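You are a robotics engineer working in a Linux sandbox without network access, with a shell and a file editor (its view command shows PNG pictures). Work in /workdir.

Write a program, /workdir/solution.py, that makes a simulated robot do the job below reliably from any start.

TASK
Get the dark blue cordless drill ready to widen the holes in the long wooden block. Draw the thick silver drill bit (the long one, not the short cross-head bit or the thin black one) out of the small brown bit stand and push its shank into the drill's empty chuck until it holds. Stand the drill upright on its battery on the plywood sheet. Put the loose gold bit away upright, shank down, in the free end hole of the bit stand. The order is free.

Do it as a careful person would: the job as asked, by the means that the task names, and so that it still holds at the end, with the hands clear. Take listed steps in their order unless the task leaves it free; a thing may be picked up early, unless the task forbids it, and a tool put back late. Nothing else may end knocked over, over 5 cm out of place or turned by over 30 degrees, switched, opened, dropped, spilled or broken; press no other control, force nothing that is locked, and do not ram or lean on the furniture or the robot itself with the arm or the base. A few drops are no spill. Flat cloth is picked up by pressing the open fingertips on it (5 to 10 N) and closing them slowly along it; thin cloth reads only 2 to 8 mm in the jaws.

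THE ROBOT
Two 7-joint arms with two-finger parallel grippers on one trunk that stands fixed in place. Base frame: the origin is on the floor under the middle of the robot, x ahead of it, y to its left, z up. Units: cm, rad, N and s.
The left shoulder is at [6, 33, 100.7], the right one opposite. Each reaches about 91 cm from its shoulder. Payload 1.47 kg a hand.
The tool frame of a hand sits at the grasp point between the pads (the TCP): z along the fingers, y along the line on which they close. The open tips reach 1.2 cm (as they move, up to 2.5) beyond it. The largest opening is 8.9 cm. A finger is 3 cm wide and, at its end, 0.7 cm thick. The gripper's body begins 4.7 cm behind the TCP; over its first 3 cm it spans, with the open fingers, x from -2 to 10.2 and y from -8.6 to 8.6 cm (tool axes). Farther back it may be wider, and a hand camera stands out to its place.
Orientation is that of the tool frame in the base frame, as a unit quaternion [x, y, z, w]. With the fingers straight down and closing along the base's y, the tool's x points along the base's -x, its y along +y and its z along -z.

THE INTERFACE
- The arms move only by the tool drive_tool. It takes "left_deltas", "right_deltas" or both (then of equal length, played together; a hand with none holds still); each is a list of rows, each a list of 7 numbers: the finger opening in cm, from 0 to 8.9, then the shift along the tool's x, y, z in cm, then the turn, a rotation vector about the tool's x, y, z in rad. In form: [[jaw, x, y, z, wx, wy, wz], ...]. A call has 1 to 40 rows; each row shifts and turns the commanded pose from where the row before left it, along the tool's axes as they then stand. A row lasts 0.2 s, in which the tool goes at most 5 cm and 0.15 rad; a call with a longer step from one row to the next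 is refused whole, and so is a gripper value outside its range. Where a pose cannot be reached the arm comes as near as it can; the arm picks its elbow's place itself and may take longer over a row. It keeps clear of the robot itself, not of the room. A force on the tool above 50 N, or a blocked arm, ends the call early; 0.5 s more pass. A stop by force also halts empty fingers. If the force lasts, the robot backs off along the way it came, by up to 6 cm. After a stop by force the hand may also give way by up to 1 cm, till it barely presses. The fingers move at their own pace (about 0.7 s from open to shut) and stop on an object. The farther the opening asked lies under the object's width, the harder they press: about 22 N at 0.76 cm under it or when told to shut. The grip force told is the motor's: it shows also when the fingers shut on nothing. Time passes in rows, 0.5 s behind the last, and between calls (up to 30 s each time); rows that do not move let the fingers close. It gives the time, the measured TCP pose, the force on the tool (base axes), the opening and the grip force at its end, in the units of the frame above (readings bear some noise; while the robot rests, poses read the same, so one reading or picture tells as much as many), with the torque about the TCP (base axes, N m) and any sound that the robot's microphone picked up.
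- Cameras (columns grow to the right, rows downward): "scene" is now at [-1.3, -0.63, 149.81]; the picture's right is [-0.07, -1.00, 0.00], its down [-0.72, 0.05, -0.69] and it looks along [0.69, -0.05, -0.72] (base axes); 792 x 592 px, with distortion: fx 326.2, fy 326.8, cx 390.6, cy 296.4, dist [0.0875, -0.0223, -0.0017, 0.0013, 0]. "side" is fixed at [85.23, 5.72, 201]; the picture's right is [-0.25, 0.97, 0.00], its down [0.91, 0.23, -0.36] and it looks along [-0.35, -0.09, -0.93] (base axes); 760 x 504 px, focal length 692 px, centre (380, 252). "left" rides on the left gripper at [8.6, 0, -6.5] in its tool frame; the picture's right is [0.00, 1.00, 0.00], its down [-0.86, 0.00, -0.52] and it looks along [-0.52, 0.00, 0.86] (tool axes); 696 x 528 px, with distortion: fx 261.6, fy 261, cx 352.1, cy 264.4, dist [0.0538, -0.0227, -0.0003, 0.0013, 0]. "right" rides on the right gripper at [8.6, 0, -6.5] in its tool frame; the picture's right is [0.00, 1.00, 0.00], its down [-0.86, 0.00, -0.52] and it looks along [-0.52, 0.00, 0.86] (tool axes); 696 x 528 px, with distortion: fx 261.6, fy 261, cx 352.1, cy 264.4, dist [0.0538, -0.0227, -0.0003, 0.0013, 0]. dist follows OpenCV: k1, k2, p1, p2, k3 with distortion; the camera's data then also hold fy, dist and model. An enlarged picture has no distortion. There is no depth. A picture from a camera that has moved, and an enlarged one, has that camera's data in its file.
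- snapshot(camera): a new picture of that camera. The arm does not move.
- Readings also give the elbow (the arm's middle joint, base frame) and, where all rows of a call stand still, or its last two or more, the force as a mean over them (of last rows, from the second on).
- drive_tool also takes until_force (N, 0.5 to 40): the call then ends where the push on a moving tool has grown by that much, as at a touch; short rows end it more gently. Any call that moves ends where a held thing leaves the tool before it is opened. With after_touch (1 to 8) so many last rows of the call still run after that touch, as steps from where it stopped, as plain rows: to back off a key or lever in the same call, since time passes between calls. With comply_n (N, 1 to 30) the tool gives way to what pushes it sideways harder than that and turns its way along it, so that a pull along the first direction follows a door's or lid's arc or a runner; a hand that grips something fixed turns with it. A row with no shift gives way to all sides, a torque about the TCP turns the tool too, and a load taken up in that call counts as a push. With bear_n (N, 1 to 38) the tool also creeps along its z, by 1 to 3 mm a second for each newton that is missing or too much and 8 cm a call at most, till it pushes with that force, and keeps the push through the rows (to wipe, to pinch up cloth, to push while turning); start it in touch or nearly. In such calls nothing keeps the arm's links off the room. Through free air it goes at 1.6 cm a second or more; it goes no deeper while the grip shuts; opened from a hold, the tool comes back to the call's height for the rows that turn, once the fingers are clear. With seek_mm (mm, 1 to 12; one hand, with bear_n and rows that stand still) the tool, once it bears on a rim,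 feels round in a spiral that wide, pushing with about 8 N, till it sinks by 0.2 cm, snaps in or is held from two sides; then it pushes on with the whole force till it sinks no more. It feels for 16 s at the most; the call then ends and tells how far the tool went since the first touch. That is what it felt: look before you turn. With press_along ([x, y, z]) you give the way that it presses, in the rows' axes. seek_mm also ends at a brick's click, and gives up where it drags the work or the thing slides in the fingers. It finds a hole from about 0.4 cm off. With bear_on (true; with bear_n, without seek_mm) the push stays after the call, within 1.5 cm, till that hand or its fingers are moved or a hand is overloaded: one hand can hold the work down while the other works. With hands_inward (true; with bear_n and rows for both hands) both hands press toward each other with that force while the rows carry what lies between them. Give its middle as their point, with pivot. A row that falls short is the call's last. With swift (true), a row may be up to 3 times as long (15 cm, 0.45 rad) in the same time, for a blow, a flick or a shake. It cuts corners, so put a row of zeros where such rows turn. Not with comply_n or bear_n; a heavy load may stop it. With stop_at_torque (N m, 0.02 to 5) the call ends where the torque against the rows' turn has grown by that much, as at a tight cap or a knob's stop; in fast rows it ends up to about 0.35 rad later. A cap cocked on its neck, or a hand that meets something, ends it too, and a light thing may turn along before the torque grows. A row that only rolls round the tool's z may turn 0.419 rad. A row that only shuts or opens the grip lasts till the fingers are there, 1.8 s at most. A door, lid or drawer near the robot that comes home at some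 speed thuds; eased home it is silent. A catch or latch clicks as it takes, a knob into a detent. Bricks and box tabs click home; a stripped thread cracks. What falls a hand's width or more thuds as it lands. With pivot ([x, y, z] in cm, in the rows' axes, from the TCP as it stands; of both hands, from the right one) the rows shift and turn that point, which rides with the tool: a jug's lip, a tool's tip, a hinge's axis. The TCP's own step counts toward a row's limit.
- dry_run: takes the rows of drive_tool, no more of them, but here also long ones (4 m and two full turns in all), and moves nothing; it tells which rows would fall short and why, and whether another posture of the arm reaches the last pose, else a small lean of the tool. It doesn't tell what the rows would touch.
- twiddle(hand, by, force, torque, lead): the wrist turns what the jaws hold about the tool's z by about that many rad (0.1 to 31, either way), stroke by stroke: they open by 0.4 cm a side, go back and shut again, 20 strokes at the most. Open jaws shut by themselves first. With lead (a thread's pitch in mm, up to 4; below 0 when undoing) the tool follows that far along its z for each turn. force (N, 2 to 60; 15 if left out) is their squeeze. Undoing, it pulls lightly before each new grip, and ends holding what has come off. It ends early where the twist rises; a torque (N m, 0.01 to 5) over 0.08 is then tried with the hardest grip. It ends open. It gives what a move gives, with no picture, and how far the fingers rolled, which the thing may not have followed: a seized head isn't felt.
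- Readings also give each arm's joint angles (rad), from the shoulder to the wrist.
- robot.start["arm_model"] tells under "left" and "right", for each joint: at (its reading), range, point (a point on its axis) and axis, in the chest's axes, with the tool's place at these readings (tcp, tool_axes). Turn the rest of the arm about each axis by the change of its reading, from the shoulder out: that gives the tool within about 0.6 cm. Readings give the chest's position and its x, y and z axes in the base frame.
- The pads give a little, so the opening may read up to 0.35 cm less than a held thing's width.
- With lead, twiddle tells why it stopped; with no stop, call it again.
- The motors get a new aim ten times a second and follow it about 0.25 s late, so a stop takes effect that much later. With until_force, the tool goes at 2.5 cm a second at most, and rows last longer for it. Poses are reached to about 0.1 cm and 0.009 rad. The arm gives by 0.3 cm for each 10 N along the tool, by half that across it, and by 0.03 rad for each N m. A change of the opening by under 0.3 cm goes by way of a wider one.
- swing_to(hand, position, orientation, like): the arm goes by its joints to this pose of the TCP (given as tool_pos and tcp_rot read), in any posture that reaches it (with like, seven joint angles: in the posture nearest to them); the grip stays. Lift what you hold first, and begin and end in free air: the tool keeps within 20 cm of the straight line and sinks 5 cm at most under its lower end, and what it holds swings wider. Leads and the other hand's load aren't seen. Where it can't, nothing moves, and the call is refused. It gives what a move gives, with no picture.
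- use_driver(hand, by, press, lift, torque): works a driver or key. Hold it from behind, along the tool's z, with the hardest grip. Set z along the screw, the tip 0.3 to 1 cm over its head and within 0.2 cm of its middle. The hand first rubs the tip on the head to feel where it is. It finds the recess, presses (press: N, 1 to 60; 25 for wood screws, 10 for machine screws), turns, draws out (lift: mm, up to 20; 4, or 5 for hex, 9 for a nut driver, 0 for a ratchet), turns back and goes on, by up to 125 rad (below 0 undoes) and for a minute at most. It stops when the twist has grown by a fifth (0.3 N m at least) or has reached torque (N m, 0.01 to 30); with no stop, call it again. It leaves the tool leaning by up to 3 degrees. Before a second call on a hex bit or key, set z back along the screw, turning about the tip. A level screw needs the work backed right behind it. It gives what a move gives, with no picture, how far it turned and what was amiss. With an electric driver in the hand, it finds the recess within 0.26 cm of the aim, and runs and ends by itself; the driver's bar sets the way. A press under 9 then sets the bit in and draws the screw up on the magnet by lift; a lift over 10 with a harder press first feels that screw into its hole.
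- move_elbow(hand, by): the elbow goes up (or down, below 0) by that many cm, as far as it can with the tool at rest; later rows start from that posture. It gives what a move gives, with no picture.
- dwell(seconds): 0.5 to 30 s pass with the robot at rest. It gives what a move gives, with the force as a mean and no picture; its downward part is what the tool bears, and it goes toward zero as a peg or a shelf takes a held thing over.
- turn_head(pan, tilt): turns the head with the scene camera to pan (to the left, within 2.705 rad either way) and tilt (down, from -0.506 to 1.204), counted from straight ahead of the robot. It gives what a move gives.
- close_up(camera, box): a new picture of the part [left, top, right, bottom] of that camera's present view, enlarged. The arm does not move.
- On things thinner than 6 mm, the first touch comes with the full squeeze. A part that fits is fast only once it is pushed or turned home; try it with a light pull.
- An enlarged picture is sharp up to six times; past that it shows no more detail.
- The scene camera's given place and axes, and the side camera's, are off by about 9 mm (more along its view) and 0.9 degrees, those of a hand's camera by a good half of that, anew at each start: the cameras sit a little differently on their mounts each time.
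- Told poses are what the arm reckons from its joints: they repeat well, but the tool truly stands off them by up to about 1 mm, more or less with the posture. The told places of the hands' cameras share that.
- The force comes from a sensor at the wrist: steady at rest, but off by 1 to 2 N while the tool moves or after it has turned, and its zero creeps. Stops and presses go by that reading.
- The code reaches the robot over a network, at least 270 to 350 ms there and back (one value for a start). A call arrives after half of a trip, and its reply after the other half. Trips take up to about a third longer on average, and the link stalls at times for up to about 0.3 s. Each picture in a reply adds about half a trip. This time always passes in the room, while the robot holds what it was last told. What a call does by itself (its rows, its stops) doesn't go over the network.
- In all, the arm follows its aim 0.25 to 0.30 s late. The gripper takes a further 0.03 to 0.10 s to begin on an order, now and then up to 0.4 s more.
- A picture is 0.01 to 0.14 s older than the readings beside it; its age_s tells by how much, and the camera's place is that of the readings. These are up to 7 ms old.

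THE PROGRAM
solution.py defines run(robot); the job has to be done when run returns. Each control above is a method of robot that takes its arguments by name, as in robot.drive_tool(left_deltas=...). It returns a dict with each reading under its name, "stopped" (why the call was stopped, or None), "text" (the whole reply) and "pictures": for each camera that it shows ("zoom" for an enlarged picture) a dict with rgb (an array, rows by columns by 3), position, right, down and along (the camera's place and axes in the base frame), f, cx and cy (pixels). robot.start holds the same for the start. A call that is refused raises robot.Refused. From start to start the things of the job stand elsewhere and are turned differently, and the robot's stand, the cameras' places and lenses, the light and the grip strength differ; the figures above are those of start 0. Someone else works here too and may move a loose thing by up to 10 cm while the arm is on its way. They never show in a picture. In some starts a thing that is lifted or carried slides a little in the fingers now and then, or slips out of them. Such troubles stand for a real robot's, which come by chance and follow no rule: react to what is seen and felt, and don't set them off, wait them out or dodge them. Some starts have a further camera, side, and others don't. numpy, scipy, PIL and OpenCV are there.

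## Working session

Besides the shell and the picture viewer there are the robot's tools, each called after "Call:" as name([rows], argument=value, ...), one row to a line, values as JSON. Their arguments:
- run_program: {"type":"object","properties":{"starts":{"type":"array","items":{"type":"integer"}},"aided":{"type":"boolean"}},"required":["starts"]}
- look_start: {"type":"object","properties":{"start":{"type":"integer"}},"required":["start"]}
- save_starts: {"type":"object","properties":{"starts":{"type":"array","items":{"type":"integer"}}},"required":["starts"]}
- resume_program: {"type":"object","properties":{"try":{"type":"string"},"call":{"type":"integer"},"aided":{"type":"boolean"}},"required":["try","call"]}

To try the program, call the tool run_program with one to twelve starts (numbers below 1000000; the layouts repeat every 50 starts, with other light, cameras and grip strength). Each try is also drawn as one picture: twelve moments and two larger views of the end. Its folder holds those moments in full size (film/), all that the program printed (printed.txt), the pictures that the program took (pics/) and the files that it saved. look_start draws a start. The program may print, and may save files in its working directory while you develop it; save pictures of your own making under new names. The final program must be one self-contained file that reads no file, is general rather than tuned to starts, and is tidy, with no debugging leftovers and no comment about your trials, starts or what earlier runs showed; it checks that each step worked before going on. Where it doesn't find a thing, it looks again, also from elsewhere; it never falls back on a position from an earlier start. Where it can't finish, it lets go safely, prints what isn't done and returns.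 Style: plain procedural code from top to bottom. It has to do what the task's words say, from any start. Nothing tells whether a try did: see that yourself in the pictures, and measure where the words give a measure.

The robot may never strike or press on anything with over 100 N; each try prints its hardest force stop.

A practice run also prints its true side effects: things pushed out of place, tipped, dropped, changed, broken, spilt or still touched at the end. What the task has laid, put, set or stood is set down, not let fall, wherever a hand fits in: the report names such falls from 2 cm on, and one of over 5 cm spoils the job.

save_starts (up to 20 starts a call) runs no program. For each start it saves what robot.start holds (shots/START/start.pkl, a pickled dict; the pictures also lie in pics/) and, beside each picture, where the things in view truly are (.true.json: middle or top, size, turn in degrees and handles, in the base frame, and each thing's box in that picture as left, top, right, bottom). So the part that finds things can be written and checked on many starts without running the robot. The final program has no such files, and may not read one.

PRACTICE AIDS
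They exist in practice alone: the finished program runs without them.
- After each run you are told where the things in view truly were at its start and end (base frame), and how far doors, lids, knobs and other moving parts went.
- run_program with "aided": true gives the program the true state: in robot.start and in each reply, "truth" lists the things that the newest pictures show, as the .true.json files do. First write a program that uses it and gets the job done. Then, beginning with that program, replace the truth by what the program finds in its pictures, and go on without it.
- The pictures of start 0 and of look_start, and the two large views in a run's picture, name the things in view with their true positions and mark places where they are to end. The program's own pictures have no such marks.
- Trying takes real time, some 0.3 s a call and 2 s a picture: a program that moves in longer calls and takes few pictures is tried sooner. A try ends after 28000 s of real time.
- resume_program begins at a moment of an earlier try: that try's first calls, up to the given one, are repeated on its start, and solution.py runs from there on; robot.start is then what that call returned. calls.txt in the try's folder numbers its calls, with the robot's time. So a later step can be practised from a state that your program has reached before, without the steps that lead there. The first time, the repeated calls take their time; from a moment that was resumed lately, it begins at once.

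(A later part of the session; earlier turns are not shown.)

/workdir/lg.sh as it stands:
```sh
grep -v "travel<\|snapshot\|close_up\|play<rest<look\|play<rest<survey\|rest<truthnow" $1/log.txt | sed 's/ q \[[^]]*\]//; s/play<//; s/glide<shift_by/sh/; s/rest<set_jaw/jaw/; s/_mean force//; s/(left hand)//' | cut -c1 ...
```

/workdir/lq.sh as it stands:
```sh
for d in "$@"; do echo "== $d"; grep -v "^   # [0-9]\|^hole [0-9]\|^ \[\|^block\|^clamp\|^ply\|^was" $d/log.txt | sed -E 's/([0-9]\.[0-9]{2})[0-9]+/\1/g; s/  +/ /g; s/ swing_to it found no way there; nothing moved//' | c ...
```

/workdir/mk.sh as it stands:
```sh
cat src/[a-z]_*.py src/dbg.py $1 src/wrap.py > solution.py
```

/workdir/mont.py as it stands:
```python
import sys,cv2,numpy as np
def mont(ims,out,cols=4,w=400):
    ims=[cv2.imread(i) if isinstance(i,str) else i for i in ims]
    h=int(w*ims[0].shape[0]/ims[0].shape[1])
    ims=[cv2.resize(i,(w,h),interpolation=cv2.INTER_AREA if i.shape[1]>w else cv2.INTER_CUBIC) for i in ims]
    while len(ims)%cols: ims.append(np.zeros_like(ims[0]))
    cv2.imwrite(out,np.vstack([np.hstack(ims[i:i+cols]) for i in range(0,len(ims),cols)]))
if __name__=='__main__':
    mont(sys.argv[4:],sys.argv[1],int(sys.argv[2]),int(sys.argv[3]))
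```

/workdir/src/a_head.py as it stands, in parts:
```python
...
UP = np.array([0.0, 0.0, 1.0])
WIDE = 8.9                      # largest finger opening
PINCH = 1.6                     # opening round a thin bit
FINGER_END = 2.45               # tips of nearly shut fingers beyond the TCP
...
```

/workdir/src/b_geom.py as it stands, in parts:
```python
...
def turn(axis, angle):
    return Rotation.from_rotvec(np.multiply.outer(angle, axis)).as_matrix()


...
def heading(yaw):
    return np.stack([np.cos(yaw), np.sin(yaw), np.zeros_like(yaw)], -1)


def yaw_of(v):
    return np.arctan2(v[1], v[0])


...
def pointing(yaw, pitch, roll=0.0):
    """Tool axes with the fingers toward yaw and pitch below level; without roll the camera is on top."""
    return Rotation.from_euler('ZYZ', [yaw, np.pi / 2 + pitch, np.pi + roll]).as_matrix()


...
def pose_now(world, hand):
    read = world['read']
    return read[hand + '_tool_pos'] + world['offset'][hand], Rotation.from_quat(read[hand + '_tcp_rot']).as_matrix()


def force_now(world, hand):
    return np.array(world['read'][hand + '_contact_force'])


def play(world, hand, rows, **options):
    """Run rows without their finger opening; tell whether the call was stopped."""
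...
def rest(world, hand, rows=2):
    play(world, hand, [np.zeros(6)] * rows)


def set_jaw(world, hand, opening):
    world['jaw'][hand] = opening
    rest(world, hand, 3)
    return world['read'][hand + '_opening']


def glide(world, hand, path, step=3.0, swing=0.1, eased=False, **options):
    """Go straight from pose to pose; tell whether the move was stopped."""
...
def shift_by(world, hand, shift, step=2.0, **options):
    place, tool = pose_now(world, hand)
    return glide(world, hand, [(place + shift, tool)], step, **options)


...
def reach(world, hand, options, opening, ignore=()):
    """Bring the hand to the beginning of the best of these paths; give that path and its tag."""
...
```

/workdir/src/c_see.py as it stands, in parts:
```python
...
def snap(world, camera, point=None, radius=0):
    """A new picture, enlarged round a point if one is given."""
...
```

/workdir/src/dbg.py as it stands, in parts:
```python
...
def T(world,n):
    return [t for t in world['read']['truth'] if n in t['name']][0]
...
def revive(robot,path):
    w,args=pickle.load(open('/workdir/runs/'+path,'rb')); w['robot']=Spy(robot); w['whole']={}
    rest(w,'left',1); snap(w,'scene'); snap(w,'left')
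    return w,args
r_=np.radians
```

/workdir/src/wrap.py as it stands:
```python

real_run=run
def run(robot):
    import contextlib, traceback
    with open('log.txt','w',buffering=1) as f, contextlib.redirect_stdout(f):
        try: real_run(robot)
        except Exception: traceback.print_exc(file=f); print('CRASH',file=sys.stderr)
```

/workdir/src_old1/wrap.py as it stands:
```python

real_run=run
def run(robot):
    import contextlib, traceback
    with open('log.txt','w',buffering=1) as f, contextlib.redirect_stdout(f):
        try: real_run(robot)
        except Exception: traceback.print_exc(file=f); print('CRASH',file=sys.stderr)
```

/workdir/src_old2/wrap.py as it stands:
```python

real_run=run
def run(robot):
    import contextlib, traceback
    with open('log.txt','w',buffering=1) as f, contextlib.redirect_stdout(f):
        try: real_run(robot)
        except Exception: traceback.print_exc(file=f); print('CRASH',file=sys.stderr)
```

Call:
resume_program(try="022_start27", call=180, aided=true)

```text
start 27: the program ran to its end; ended at 728 s after 178 calls; force stops 0; side effects: none; picture: runs/024_start27/film.png
truly, at the start (base frame, cm): drill chuck middle [65.0, 26.0, 106.2], turned to -0.0 degrees (shut 0.0, open 360.0); cordless angle drill middle [65.0, 28.1, 94.4], turned -90.0 degrees; plywood sheet top [62.0, -27.0, 76.2], turned 90.0 degrees; gold drill bit middle [54.8, 15.0, 75.3], turned 90.0 degrees; first bit stand hole top [55.5, 10.3, 76.0], turned -179.0 degrees
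truly, at the end (base frame, cm): drill chuck middle [55.1, -23.9, 107.4], turned to 0.1 degrees (shut 0.0, open 360.0); cordless angle drill middle [56.4, -25.5, 95.6], turned 128.0 degrees; plywood sheet top [62.0, -27.0, 76.2], turned 90.0 degrees; gold drill bit middle [56.9, 30.6, 75.3], turned 149.0 degrees; first bit stand hole top [55.5, 10.3, 76.0], turned -179.0 degrees; thick silver drill bit middle [52.5, -20.5, 107.4], turned -142.0 degrees; drill direction switch middle [56.5, -26.5, 97.4], slid to 0.5 (shut -0.5, open 0.5); drill trigger middle [56.1, -25.2, 94.1], slid to -0.0 (shut 0.0, open 0.7)
truly, parts that move: drill chuck turns from 0 (shut) to 360 (open) degrees: -0 at the start, -0.2 to 0.1 on the way, 0.1 at the end; drill direction switch slides from -5 (shut) to 5 (open) mm: 5 at the start, 5 to 5 on the way, 5 at the end; drill trigger slides from 0 (shut) to 7 (open) mm: -0 at the start, -0 to -0 on the way, -0 at the end; f-one key slides from 0 (shut) to 4 (open) mm: -0 at the start, -0 to -0 on the way, -0 at the end; accent key slides from 0 (shut) to 4 (open) mm: -0 at the start, -0 to -0 on the way, -0 at the end; sliding clamp jaw slides from 0 (shut) to 135 (open) mm: 41.7 at the start, 41.7 to 41.7 on the way, 41.7 at the end; clamp pump lever turns from 0 (shut) to 19 (open) degrees: -0 at the start, -0 to -0 on the way, -0 at the end; one key slides from 0 (shut) to 4 (open) mm: -0 at the start, -0 to -0 on the way, -0 at the end
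```

```bash
cd /workdir && sh lq.sh runs/024*
```

```text
== runs/024_start27
bare 782;stand [60.8 10.4 78.36] 0.0 0.75;stand [60.66 10.47 78.36] 0.40 0.74;slots [[0.13 0.99 0.24 0.98];slots [[0.98 0.24 0.99 0.13];hole [55.38 10.41 78.31] [0.06 0.06];gold in 0.39;bit [54.58 15.12 75.31] 180.0 0.76;bit [54.4 15.12 76.51] 180.0 0.43;bit [ 34.78 -33.84 85.41] 90.0 0.52;bit [54.64 15. 75.31] 180.0 0.77;ends [np.float32(0.00), np.float32(0.24)];pinch False -5.0;bit [54.7 15.12 75.31] 180.0 0.77;Trouble in gold: the gold bit is not in the fingers;stand [60.8 10.4 78.36] 0.0 0.75;stand [60.66 10.47 78.36] 0.40 0.76;slots [[0.18 1. 0.24 0.99];slots [[0.99 0.24 1. 0.18];hole [55.38 10.43 78.36] [0.07 0.07];gold in 0.40;bit [54.4 16.02 75.31] 180.0 0.77;bit [54.22 16.02 76.51] 180.0 0.43;bit [ 63.76 -38.34 85.41] 0.0 0.46;bit [54.52 16.02 75.31] 178.5 0.78;ends [np.float32(0.01), np.float32(0.24)];pinch False -3.99;bit [54.46 16.14 75.31] 177.0 0.80;bit [54.94 25.2 75.31] 59.99 0.72;bit [54.76 25.74 76.51] 59.99 0.53;bit [ 50.62 -30.6 85.41] 180.0 0.42;bit [55. 25.2 75.31] 59.99 0.81;ends [np.float32(0.01), np.float32(0.17)];pinch True 2.49;bit [55. 25.2 75.31] 59.99 0.90;Trouble in gold: the gold bit is not in the fingers;stand [60.8 10.4 78.36] 0.0 0.74;stand [60.66 10.47 78.36] 0.40 0.79;slots [[0.18 1. 0.28 1. ];slots [[1. 0.28 1. 0.18];hole [55.38 10.42 78.33] [0.07 0.07];gold in 0.40;bit [56.74 30.96 75.31] 59.99 0.76;bit [56.56 30.6 76.51] 59.99 0.63;bit [ 39.46 -38.7 85.41] 0.0 0.46;bit [56.74 30.72 75.31] 59.99 0.81;ends [np.float32(0.01), np.float32(0.17)];pinch True 2.49;bit [56.8 30.78 75.31] 59.99 0.90;Trouble in gold: the gold bit is not in the fingers;Not done: gold;
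```

```bash
cd /workdir && sh lg.sh runs/024_start27 170 | grep "pinch_bit\|lay_bit\|Trouble" | sed 's/<pick_up_bit//'
```

```text
   # 67 jaw<pinch_bit l t 485.2 [45.63, 14.97, 90.47] F [-0.2, 0.3, 0.2] op 1.57 0.0  {'': [-0.12, 0.18, 0.09]}
   # 69 glide<pinch_bit l t 492.9 [49.64, 15.08, 78.35] F [0.2, 0.1, 0.3] op 1.57 0.1  
   # 70 sh<pinch_bit l t 495.9 [49.74, 15.03, 77.57] F [-0.1, 0.2, 0.2] op 1.57 0.0 in row 11 : TOUCH 
   # 71 sh<pinch_bit l t 497.3 [49.71, 15.07, 77.56] F [-1.5, 0.5, 4.0] op 1.57 0.3  
   # 72 jaw<pinch_bit l t 503.5 [49.73, 15.05, 77.53] F [-0.7, 0.0, 3.6] op 0.67 2.7  {'': [-1.02, 0.13, 3.6]}
   # 73 glide<pinch_bit l t 506.6 [49.71, 15.15, 82.37] F [0.4, -0.4, 0.7] op 0.0 18.2 in row 12 : the held thing left the tool 
Trouble in gold: the gold bit is not in the fingers
   # 106 jaw<pinch_bit l t 567.8 [46.5, 16.25, 90.46] F [0.1, 0.0, -0.3] op 1.6 0.0  {'': [0.23, 0.03, -0.22]}
   # 108 glide<pinch_bit l t 575.3 [50.47, 16.12, 78.41] F [0.1, 0.0, -0.1] op 1.6 0.1  
   # 109 sh<pinch_bit l t 578.2 [50.51, 16.13, 77.53] F [-0.1, 0.0, -0.1] op 1.6 0.0 in row 11 : TOUCH 
   # 110 sh<pinch_bit l t 579.6 [50.51, 16.13, 77.53] F [-2.1, 0.7, 4.3] op 1.6 0.1  
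   # 111 jaw<pinch_bit l t 581.9 [50.53, 16.12, 77.5] F [0.6, 0.1, 3.6] op 0.64 22.0  {'': [-0.42, 0.35, 3.88]}
   # 112 glide<pinch_bit l t 586.9 [50.47, 16.12, 88.26] F [-0.2, -0.1, -0.4] op 0.64 21.9  
   # 115 glide<lay_bit_down l t 595.3 [56.94, 28.42, 82.43] F [0.2, -0.1, -0.3] op 0.64 21.6  
   # 116 glide<lay_bit_down l t 598.9 [56.96, 28.42, 80.49] F [0.0, 0.1, 0.0] op 0.0 16.5 in row 15 : the held thing left the tool 
   # 117 jaw<lay_bit_down l t 600.5 [56.97, 28.42, 80.51] F [0.1, -0.3, -0.2] op 1.6 0.0  {'': [0.03, -0.03, -0.02]}
   # 118 glide<lay_bit_down l t 602.1 [56.98, 28.28, 88.43] F [0.1, 0.0, -0.2] op 1.6 0.1  
   # 132 jaw<pinch_bit l t 631.9 [55.74, 26.55, 90.45] F [0.4, -0.1, -0.1] op 1.6 0.0  {'': [0.33, 0.03, -0.06]}
   # 134 glide<pinch_bit l t 639.6 [53.76, 22.89, 78.38] F [-0.1, 0.2, 0.0] op 1.6 0.1  
   # 135 sh<pinch_bit l t 642.4 [53.84, 22.89, 77.57] F [0.0, 0.1, 0.2] op 1.6 0.0 in row 10 : TOUCH 
   # 136 sh<pinch_bit l t 643.9 [53.85, 22.88, 77.57] F [0.0, 0.3, 3.4] op 1.57 0.2  
   # 137 jaw<pinch_bit l t 645.7 [53.83, 22.88, 77.47] F [-0.6, 0.5, 3.4] op 0.0 16.0  {'': [-0.64, 0.41, 3.54]}
   # 138 glide<pinch_bit l t 650.7 [53.79, 22.93, 88.28] F [0.3, -0.3, -0.3] op 0.0 15.6  
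Trouble in gold: the gold bit is not in the fingers
   # 170 jaw<pinch_bit l t 705.9 [57.5, 32.03, 90.47] F [0.0, 0.0, -0.2] op 1.6 0.1  {'': [0.04, 0.06, 0.04]}
   # 172 glide<pinch_bit l t 713.4 [55.64, 28.48, 78.35] F [0.1, -0.2, 0.2] op 1.6 0.1  
   # 173 sh<pinch_bit l t 716.4 [55.69, 28.47, 77.56] F [-0.1, 0.1, 0.5] op 1.6 0.1 in row 11 : TOUCH 
   # 174 sh<pinch_bit l t 717.9 [55.7, 28.46, 77.56] F [-2.0, 0.1, 4.6] op 1.6 0.4  
   # 175 jaw<pinch_bit l t 719.7 [55.72, 28.47, 77.52] F [0.5, 0.0, 3.7] op 0.58 21.1  {'': [-0.34, 0.28, 3.86]}
   # 176 glide<pinch_bit l t 723.0 [55.65, 28.47, 82.98] F [-0.1, -0.2, 0.7] op 0.0 17.0 in row 13 : the held thing left the tool 
Trouble in gold: the gold bit is not in the fingers
```

```bash
cd /workdir && cat > x10.py <<'E'
def trial(w,press,slow,jaw=0.0,pitch=0.0,back=2.5,lat=0.0,wait=12):
    snap(w,'left'); rest(w,'left',1)
    t=T(w,'gold'); m=np.array(t['centre']); way=heading(r_(t['yaw']+90))
    if way@w['way']<0: way=-way
    w['way']=way
    tool=pointing(yaw_of(way),np.pi/2,np.pi)@turn([0,1,0],pitch)
    g=m-back*way+lat*tool[:,1]-FINGER_END*tool[:,2]+(1.5*abs(np.sin(pitch))-0.3)*UP
    set_jaw(w,'left',PINCH)
    glide(w,'left',[(g+3*UP,tool),(g+0.6*UP,tool)],1)
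    shift_by(w,'left',-2*UP,0.1,until_force=3)
    shift_by(w,'left',-press*UP,0.1); rest(w,'left',2)
    f=force_now(w,'left'); z=pose_now(w,'left')[0][2]
    if slow: w['read']=w['robot'].drive_tool(left_deltas=[[float(j),0,0,0,0,0,0] for j in slow])
    op=set_jaw(w,'left',jaw); gf=w['read']['left_finger_force']
    shift_by(w,'left',1.2*UP,0.2)
    ds=[]
    for k in range(5):
        play(w,'left',[[0,0,-0.02,0,0,0]]); P,R=pose_now(w,'left'); ds.append(P[2]-T(w,'gold')['centre'][2])
    op1=w['read']['left_opening']
    w['read']=w['robot'].dwell(seconds=wait); op2=w['read']['left_opening']
    print('TRIAL',press,bool(slow),jaw,pitch,back,lat,'F',f,'z',round(z,2),'op',op,gf,op1,op2,'depth',np.mean(ds).round(3),'tilt',T(w,'gold')['tilt'])
    shift_by(w,'left',-1.2*UP,0.2); set_jaw(w,'left',PINCH); shift_by(w,'left',4*UP,2)
def run(robot):
    w,a=revive(robot,'024_start27/k07_lying.pkl'); w['way']=heading(r_(60))
    for args in ((0.25,(1.2,0.8,0.4)),(0.6,(1.2,0.8,0.4)),(1.0,(1.2,0.8,0.4)),(0.6,None),(1.0,None),(0.25,None,0.25),(0.25,None,0,0.03),(0.25,None,0,-0.03),(0.25,None,0,0,0),(0.25,None,0,0,-2.5),(0.25,None),(0.1,None)):
        trial(w,*args)
E
ls runs/024_start27/*.pkl; tail -3 runs/024_start27/calls.txt; sh mk.sh x10.py
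```

```text
runs/024_start27/k01_stand.pkl
runs/024_start27/k02_lying.pkl
runs/024_start27/k03_stand.pkl
runs/024_start27/k04_lying.pkl
runs/024_start27/k05_lying.pkl
runs/024_start27/k06_stand.pkl
runs/024_start27/k07_lying.pkl
356 723.0 s drive_tool
357 725.1 s drive_tool
358 727.5 s swing_to
```

Call:
resume_program(try="024_start27", call=351, aided=true)

```text
start 27: the program ran to its end; ended at 1172 s after 222 calls; force stops 1, the hardest at 50 N; side effects: none; picture: runs/025_start27/film.png
truly, at the start (base frame, cm): drill chuck middle [65.0, 26.0, 106.2], turned to -0.0 degrees (shut 0.0, open 360.0); cordless angle drill middle [65.0, 28.1, 94.4], turned -90.0 degrees; plywood sheet top [62.0, -27.0, 76.2], turned 90.0 degrees; gold drill bit middle [54.8, 15.0, 75.3], turned 90.0 degrees; first bit stand hole top [55.5, 10.3, 76.0], turned -179.0 degrees
truly, at the end (base frame, cm): drill chuck middle [55.1, -23.9, 107.4], turned to 0.1 degrees (shut 0.0, open 360.0); cordless angle drill middle [56.4, -25.5, 95.6], turned 128.0 degrees; plywood sheet top [62.0, -27.0, 76.2], turned 90.0 degrees; gold drill bit middle [53.3, 21.6, 75.3], turned -93.0 degrees; first bit stand hole top [55.5, 10.3, 76.0], turned -179.0 degrees; thin black drill bit middle [59.0, 10.4, 80.7], turned -179.0 degrees; bit stand middle [60.7, 10.4, 76.7], turned -89.0 degrees; cross-head driver bit middle [65.9, 10.5, 79.5], turned -179.0 degrees; bar clamp middle [42.4, 0.5, 68.1], turned 152.0 degrees; sliding clamp jaw middle [39.7, 1.9, 67.6], slid to 4.17 (shut 0.0, open 13.5); clamp pump lever middle [34.4, 4.8, 63.6], turned to -0.0 degrees (shut 0.0, open 19.0); masking tape strip middle [81.2, 20.7, 75.0], turned 172.0 degrees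; wooden block middle [55.7, -9.3, 80.6], turned 90.0 degrees; masking tape strip middle [80.2, 10.9, 75.0], turned 170.0 degrees; sleep key middle [77.8, 48.4, 77.2], slid to -0.0 (shut 0.0, open 0.2); masking tape strip middle [89.7, 14.6, 75.0], turned 83.0 degrees
truly, parts that move: drill chuck turns from 0 (shut) to 360 (open) degrees: -0 at the start, -0 to 0.1 on the way, 0.1 at the end; drill direction switch slides from -5 (shut) to 5 (open) mm: 5 at the start, 5 to 5 on the way, 5 at the end; sleep key slides from 0 (shut) to 2 (open) mm: -0 at the start, -0 to -0 on the way, -0 at the end; mute key slides from 0 (shut) to 2 (open) mm: -0 at the start, -0 to -0 on the way, -0 at the end; drill trigger slides from 0 (shut) to 7 (open) mm: -0 at the start, -0 to -0 on the way, -0 at the end; sliding clamp jaw slides from 0 (shut) to 135 (open) mm: 41.7 at the start, 41.7 to 41.7 on the way, 41.7 at the end; clamp pump lever turns from 0 (shut) to 19 (open) degrees: -0 at the start, -0 to -0 on the way, -0 at the end; escape key slides from 0 (shut) to 4 (open) mm: -0 at the start, -0 to -0 on the way, -0 at the end
```

```bash
cd /workdir && grep "^TRIAL\|Error" runs/025*/log.txt
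```

```text
TRIAL 0.25 True 0.0 0.0 2.5 0.0 F [-1.4  0.7  4.3] z 77.53 op 0.0 18.1 0.0 0.0 depth 3.24 tilt 90
TRIAL 0.6 True 0.0 0.0 2.5 0.0 F [-5.9  1.4 13.1] z 77.52 op 0.64 13.9 0.64 0.64 depth 2.204 tilt 90
TRIAL 1.0 True 0.0 0.0 2.5 0.0 F [-10.1   2.8  21.6] z 77.51 op 0.64 13.1 0.64 0.64 depth 2.204 tilt 91
TRIAL 0.6 False 0.0 0.0 2.5 0.0 F [-6.2  2.1 13.3] z 77.51 op 0.64 22.1 0.64 0.64 depth 2.146 tilt 90
TRIAL 1.0 False 0.0 0.0 2.5 0.0 F [-10.    2.8  22.2] z 77.52 op 0.64 21.7 0.64 0.64 depth 2.139 tilt 90
TRIAL 0.25 False 0.25 0.0 2.5 0.0 F [-1.5  0.4  4.1] z 77.5 op 0.64 21.3 0.64 0.64 depth 2.138 tilt 90
TRIAL 0.25 False 0 0.03 2.5 0.0 F [-2.3  1.   4.9] z 77.59 op 0.64 21.8 0.0 0.0 depth 3.278 tilt 90
TRIAL 0.25 False 0 -0.03 2.5 0.0 F [-1.4  0.5  4.8] z 77.58 op 0.64 22.0 0.64 0.64 depth 2.24 tilt 90
TRIAL 0.25 False 0 0 0 0.0 F [-1.9  0.2  4.2] z 77.53 op 0.58 21.6 0.58 0.58 depth 2.167 tilt 90
TRIAL 0.25 False 0 0 -2.5 0.0 F [-1.7  0.6  4.5] z 77.52 op 0.58 20.9 0.58 0.58 depth 2.157 tilt 90
TRIAL 0.25 False 0.0 0.0 2.5 0.0 F [-1.6  0.5  4.8] z 77.56 op 0.64 21.9 0.64 0.64 depth 2.185 tilt 90
TRIAL 0.1 False 0.0 0.0 2.5 0.0 F [-0.7  0.   2.6] z 77.59 op 0.64 21.9 0.0 0.0 depth 3.39 tilt 90
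```

```bash
cd /workdir && sh lg.sh runs/025_start27 200 | grep -v "TOUCH" | grep -n -B2 -A1 "force\|row" | head -20; sed -i 's/^    for args in .*/    for args in [(0.6,None)]*4+[(1.0,None)]*3+[(0.6,(1.2,0.8,0.4))]*2+[(0.6,None,0,-0.015),(0.6,None,0,0.015),(0.6,None,0,0,2.5,0.25),(0.6,None,0,0,2.5,-0.25),(0.4,None),(0.4,None),(0.25,None),(0.25,None)]:/' x10.py; sh mk.sh x10.py
```

```text
72-   # 84 sh<trial l t 884.2 [51.33, 21.66, 77.55] F [-9.8, 2.4, 21.9] op 1.63 0.8  
73-   # 85 rest<trial l t 885.5 [51.33, 21.66, 77.55] F [-10.0, 2.8, 22.2] op 1.63 0.8  {'': [-9.94, 2.54, 22.1]}
74:   # 86 jaw<trial l t 886.6 [51.49, 21.74, 77.54] F [0.2, 0.1, 0.8] op 0.64 21.7 in row 1 : the force on the tool passed its limit at 50 N (the readings are from after the stop) {'': [-9.52, 2.56, 22.
75-   # 87 sh<trial l t 888.8 [51.46, 21.71, 78.7] F [-0.1, -0.2, -0.3] op 0.64 22.0  {'tops so far': '1, the hardest at 50 N'}
--
106-   # 122 jaw<trial l t 960.1 [51.33, 21.65, 77.56] F [-0.3, 0.7, 3.7] op 0.64 21.8  {'': [-0.73, 0.7, 4.01], 'tops so far': '1, the hardest at 50 N'}
107-   # 123 sh<trial l t 962.3 [51.26, 21.68, 78.57] F [-0.1, -0.1, 0.1] op 0.64 0.1  {'tops so far': '1, the hardest at 50 N'}
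108:   # 124 trial l t 963.5 [51.26, 21.68, 78.56] F [0.0, 0.3, 0.1] op 0.0 16.6 in row 1 : the held thing left the tool {'tops so far': '1, the hardest at 50 N'}
109-   # 125 trial l t 964.5 [51.26, 21.68, 78.57] F [-0.2, 0.2, -0.2] op 0.0 16.2  {'tops so far': '1, the hardest at 50 N'}
--
186-   # 212 jaw<trial l t 1146.2 [51.11, 21.45, 77.53] F [-0.1, 0.3, 2.2] op 0.64 21.9  {'': [-0.45, 0.21, 2.42], 'tops so far': '1, the hardest at 50 N'}
187-   # 213 sh<trial l t 1148.4 [51.04, 21.41, 78.63] F [0.1, 0.1, -0.1] op 0.0 18.0  {'tops so far': '1, the hardest at 50 N'}
188:   # 214 trial l t 1149.4 [51.03, 21.41, 78.61] F [0.2, 0.2, -0.2] op 0.0 18.0 in row 1 : the held thing left the tool {'tops so far': '1, the hardest at 50 N'}
189-   # 215 trial l t 1150.4 [51.04, 21.41, 78.61] F [0.3, 0.2, -0.2] op 0.0 17.6  {'tops so far': '1, the hardest at 50 N'}
```

Call:
resume_program(try="024_start27", call=351, aided=true)

```text
start 27: the program ran to its end; ended at 1379 s after 311 calls; force stops 0; side effects: none; picture: runs/026_start27/film.png
truly, at the start (base frame, cm): drill chuck middle [65.0, 26.0, 106.2], turned to -0.0 degrees (shut 0.0, open 360.0); cordless angle drill middle [65.0, 28.1, 94.4], turned -90.0 degrees; plywood sheet top [62.0, -27.0, 76.2], turned 90.0 degrees; gold drill bit middle [54.8, 15.0, 75.3], turned 90.0 degrees; first bit stand hole top [55.5, 10.3, 76.0], turned -179.0 degrees
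truly, at the end (base frame, cm): drill chuck middle [55.1, -23.9, 107.4], turned to 0.1 degrees (shut 0.0, open 360.0); cordless angle drill middle [56.4, -25.5, 95.6], turned 128.0 degrees; plywood sheet top [62.0, -27.0, 76.2], turned 90.0 degrees; gold drill bit middle [52.4, 21.2, 75.3], turned -88.0 degrees; first bit stand hole top [55.5, 10.3, 76.0], turned -179.0 degrees; thin black drill bit middle [59.0, 10.4, 80.7], turned -179.0 degrees; bit stand middle [60.7, 10.4, 76.7], turned -89.0 degrees; cross-head driver bit middle [65.9, 10.5, 79.5], turned -179.0 degrees; bar clamp middle [42.4, 0.5, 68.1], turned 152.0 degrees; sliding clamp jaw middle [39.7, 1.9, 67.6], slid to 4.17 (shut 0.0, open 13.5); clamp pump lever middle [34.4, 4.8, 63.6], turned to -0.0 degrees (shut 0.0, open 19.0); wooden block middle [55.7, -9.3, 80.6], turned 90.0 degrees; masking tape strip middle [81.2, 20.7, 75.0], turned 172.0 degrees; masking tape strip middle [80.2, 10.9, 75.0], turned 170.0 degrees; sleep key middle [77.8, 48.4, 77.2], slid to -0.0 (shut 0.0, open 0.2); thick silver drill bit middle [52.5, -20.5, 107.4], turned -142.0 degrees
truly, parts that move: drill chuck turns from 0 (shut) to 360 (open) degrees: -0 at the start, -0 to 0.1 on the way, 0.1 at the end; escape key slides from 0 (shut) to 4 (open) mm: -0 at the start, -0 to -0 on the way, -0 at the end; zoom key slides from 0 (shut) to 2 (open) mm: -0 at the start, -0 to -0 on the way, -0 at the end; accent key slides from 0 (shut) to 4 (open) mm: -0 at the start, -0 to -0 on the way, -0 at the end; web key slides from 0 (shut) to 2 (open) mm: -0 at the start, -0 to -0 on the way, -0 at the end; one key slides from 0 (shut) to 4 (open) mm: -0 at the start, -0 to -0 on the way, -0 at the end; tab key slides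 from 0 (shut) to 4 (open) mm: -0 at the start, -0 to -0 on the way, -0 at the end; sliding clamp jaw slides from 0 (shut) to 135 (open) mm: 41.7 at the start, 41.7 to 41.7 on the way, 41.7 at the end
```

```bash
cd /workdir && grep "^TRIAL\|Error" runs/026*/log.txt
```

```text
TRIAL 0.6 False 0.0 0.0 2.5 0.0 F [-5.5  0.9 12.6] z 77.55 op 0.0 7.8 0.0 0.0 depth 2.895 tilt 90
TRIAL 0.6 False 0.0 0.0 2.5 0.0 F [-6.1  1.7 13.5] z 77.52 op 0.64 21.7 0.0 0.0 depth 2.822 tilt 90
TRIAL 0.6 False 0.0 0.0 2.5 0.0 F [-6.   1.7 12.9] z 77.5 op 0.67 2.0 0.64 0.64 depth 2.164 tilt 90
TRIAL 0.6 False 0.0 0.0 2.5 0.0 F [-6.1  1.6 12.9] z 77.5 op 0.64 22.0 0.64 0.64 depth 2.188 tilt 90
TRIAL 1.0 False 0.0 0.0 2.5 0.0 F [-10.4   2.6  22. ] z 77.5 op 0.64 21.5 0.64 0.64 depth 2.202 tilt 90
TRIAL 1.0 False 0.0 0.0 2.5 0.0 F [-8.1  2.4 20.8] z 77.53 op 0.64 14.7 0.64 0.64 depth 2.194 tilt 90
TRIAL 1.0 False 0.0 0.0 2.5 0.0 F [-10.5   2.9  21.7] z 77.5 op 0.64 14.7 0.64 0.64 depth 2.186 tilt 91
TRIAL 0.6 True 0.0 0.0 2.5 0.0 F [-6.4  1.9 13.4] z 77.57 op 0.64 15.5 0.64 0.64 depth 2.228 tilt 90
TRIAL 0.6 True 0.0 0.0 2.5 0.0 F [-5.8  1.3 13.1] z 77.52 op 0.64 15.0 0.0 0.0 depth 2.596 tilt 90
TRIAL 0.6 False 0 -0.015 2.5 0.0 F [-6.   1.3 13.6] z 77.56 op 0.64 4.8 0.64 0.64 depth 2.219 tilt 90
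TRIAL 0.6 False 0 0.015 2.5 0.0 F [-4.1  0.1 11.9] z 77.57 op 0.64 22.2 0.64 0.64 depth 2.287 tilt 91
TRIAL 0.6 False 0 0 2.5 0.25 F [-6.4  0.3 13.4] z 77.58 op 0.64 21.9 0.64 0.64 depth 2.246 tilt 90
TRIAL 0.6 False 0 0 2.5 -0.25 F [-6.2  1.3 13.7] z 77.51 op 0.64 6.4 0.64 0.64 depth 2.193 tilt 90
TRIAL 0.4 False 0.0 0.0 2.5 0.0 F [-4.   0.9  9.2] z 77.52 op 0.64 21.9 0.64 0.64 depth 2.185 tilt 90
TRIAL 0.4 False 0.0 0.0 2.5 0.0 F [-3.9 -0.2  9. ] z 77.55 op 0.64 21.4 0.64 0.64 depth 2.235 tilt 90
TRIAL 0.25 False 0.0 0.0 2.5 0.0 F [-2.   0.6  4.6] z 77.56 op 0.64 21.8 0.64 0.64 depth 2.268 tilt 90
TRIAL 0.25 False 0.0 0.0 2.5 0.0 F [-2.2  0.7  4.6] z 77.56 op 0.64 22.5 0.64 0.64 depth 2.209 tilt 90
```

```bash
cd /workdir && cp x10.py x10a.py && cat > x11.py <<'E'
def run(robot):
    w,a=revive(robot,'024_start27/k07_lying.pkl')
    print([ (t['name'],t['size']) for t in w['read']['truth'] if 'bit' in t['name']])
    P,R0=pose_now(w,'left'); spot=np.array([52.,36,75])
    R0=pointing(np.pi,np.pi/2,np.pi)
    set_jaw(w,'left',0.6)
    glide(w,'left',[(spot+8*UP,R0)],2)
    for ax,deg in [(1,d) for d in (0,3,6,10,20,30,45,-3,-10,-30,-45)]+[(0,d) for d in (3,6,12,25)]:
        tool=R0@turn(np.eye(3)[ax],r_(deg))
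        glide(w,'left',[(spot+3.8*UP,tool)],1)
        shift_by(w,'left',-2.5*UP,0.1,until_force=3); shift_by(w,'left',-0.15*UP,0.1); rest(w,'left',2); snap(w,'left')
        P,R=pose_now(w,'left')
        print('TRIAL',ax,deg,'%.3f'%(P[2]-75),(R[2]*100).round(1),force_now(w,'left'))
        shift_by(w,'left',1.2*UP,1)
    tool=pointing(-np.pi/2,0)
    reach(w,'left',[(0,[(np.array([35.,8,125]),tool)],None)],1)
    reach(w,'right',[(0,[(np.array([35.,1,116]),pointing(np.pi/2,-0.2))],None)],WIDE)
    snap(w,'right'); ims=[]
    for t in (pointing(-np.pi/2,0),pointing(-np.pi/2,1.3,np.pi/2),pointing(-np.pi/2,1.4)):
        try: reach(w,'left',[(0,[(np.array([35.,6,125])-2*t[:,2],t)],None)],1)
        except Trouble as e: print(e); continue
        rest(w,'left'); ims.append(snap(w,'right',np.array([35.,6,125]),2.5)['rgb'][...,::-1])
    P,R=pose_now(w,'left'); ims.append(snap(w,'left',P+2*R[:,2],2)['rgb'][...,::-1])
    for i,m in enumerate(ims): cv2.imwrite(f'tip{i}.png',m)
E
sh mk.sh x11.py
```

```text
(no output)
```

Call:
resume_program(try="024_start27", call=351, aided=true)

```text
start 27: the program ran to its end; ended at 882 s after 112 calls; force stops 0; side effects: none; picture: runs/027_start27/film.png
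truly, at the start (base frame, cm): drill chuck middle [65.0, 26.0, 106.2], turned to -0.0 degrees (shut 0.0, open 360.0); cordless angle drill middle [65.0, 28.1, 94.4], turned -90.0 degrees; plywood sheet top [62.0, -27.0, 76.2], turned 90.0 degrees; gold drill bit middle [54.8, 15.0, 75.3], turned 90.0 degrees; first bit stand hole top [55.5, 10.3, 76.0], turned -179.0 degrees
truly, at the end (base frame, cm): drill chuck middle [55.1, -23.9, 107.4], turned to 0.1 degrees (shut 0.0, open 360.0); cordless angle drill middle [56.4, -25.5, 95.6], turned 128.0 degrees; plywood sheet top [62.0, -27.0, 76.2], turned 90.0 degrees; gold drill bit middle [52.9, 16.2, 75.3], turned -91.0 degrees; first bit stand hole top [55.5, 10.3, 76.0], turned -179.0 degrees; thick silver drill bit middle [52.5, -20.5, 107.4], turned -142.0 degrees; bar clamp middle [42.4, 0.5, 68.1], turned 152.0 degrees; drill trigger middle [56.1, -25.2, 94.1], slid to -0.0 (shut 0.0, open 0.7); wooden block middle [55.7, -9.3, 80.6], turned 90.0 degrees; thin black drill bit middle [59.0, 10.4, 80.7], turned -179.0 degrees
truly, parts that move: drill chuck turns from 0 (shut) to 360 (open) degrees: -0 at the start, -0 to 0.1 on the way, 0.1 at the end; escape key slides from 0 (shut) to 4 (open) mm: -0 at the start, -0 to -0 on the way, -0 at the end; zoom key slides from 0 (shut) to 2 (open) mm: -0 at the start, -0 to -0 on the way, -0 at the end; accent key slides from 0 (shut) to 4 (open) mm: -0 at the start, -0 to -0 on the way, -0 at the end; web key slides from 0 (shut) to 2 (open) mm: -0 at the start, -0 to -0 on the way, -0 at the end; one key slides from 0 (shut) to 4 (open) mm: -0 at the start, -0 to -0 on the way, -0 at the end; tab key slides from 0 (shut) to 4 (open) mm: -0 at the start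, -0 to -0 on the way, -0 at the end; two key slides from 0 (shut) to 4 (open) mm: -0 at the start, -0 to -0 on the way, -0 at the end
```

```bash
cd /workdir && grep -v "^   #" runs/027*/log.txt | cut -c1-250; python3 mont.py pics/tips.png 2 600 runs/027*/tip*.png
```

```text
[('gold drill bit', [0.7, 0.7, 9.5]), ('first bit stand hole', [0.9, 0.9]), ('thin black drill bit', [0.7, 0.7, 9.5]), ('cross-head driver bit', [0.7, 0.7, 7.0]), ('bit stand', [6.0, 14.0, 3.4])]
TRIAL 1 0 2.523 [   0.    -0.6 -100. ] [-0.8 -0.2  2.6]
TRIAL 1 3 2.570 [  4.8   0.2 -99.9] [-0.1  0.   2.9]
TRIAL 1 6 2.662 [ 10.4  -0.  -99.5] [-0.5 -0.2  2.5]
TRIAL 1 10 2.731 [ 17.3   0.1 -98.5] [-0.8 -0.2  2.4]
TRIAL 1 20 2.882 [ 34.3   0.4 -93.9] [ 0.1 -0.1  2.9]
TRIAL 1 30 2.955 [ 49.5   0.1 -86.9] [-1.3  0.1  4.3]
TRIAL 1 45 2.869 [ 70.9  -0.3 -70.5] [-0.5  0.1  2.5]
TRIAL 1 -3 2.553 [ -5.    0.2 -99.9] [0.  0.2 2.6]
TRIAL 1 -10 2.708 [-17.3  -0.2 -98.5] [-0.5  0.   2.7]
TRIAL 1 -30 2.892 [-49.7   0.4 -86.8] [-1.9 -0.3  5.2]
TRIAL 1 -45 2.811 [-70.7  -0.  -70.7] [-0.7 -0.2  3.1]
TRIAL 0 3 2.539 [ -0.4  -5.2 -99.9] [ 0.2 -0.1  2.7]
TRIAL 0 6 2.553 [  0.2 -10.4 -99.5] [-0.8  0.   2.9]
TRIAL 0 12 2.587 [ -0.2 -20.9 -97.8] [-0.7  0.   2.3]
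TRIAL 0 25 2.579 [  0.2 -42.5 -90.5] [-1.3 -0.2  3.4]
```

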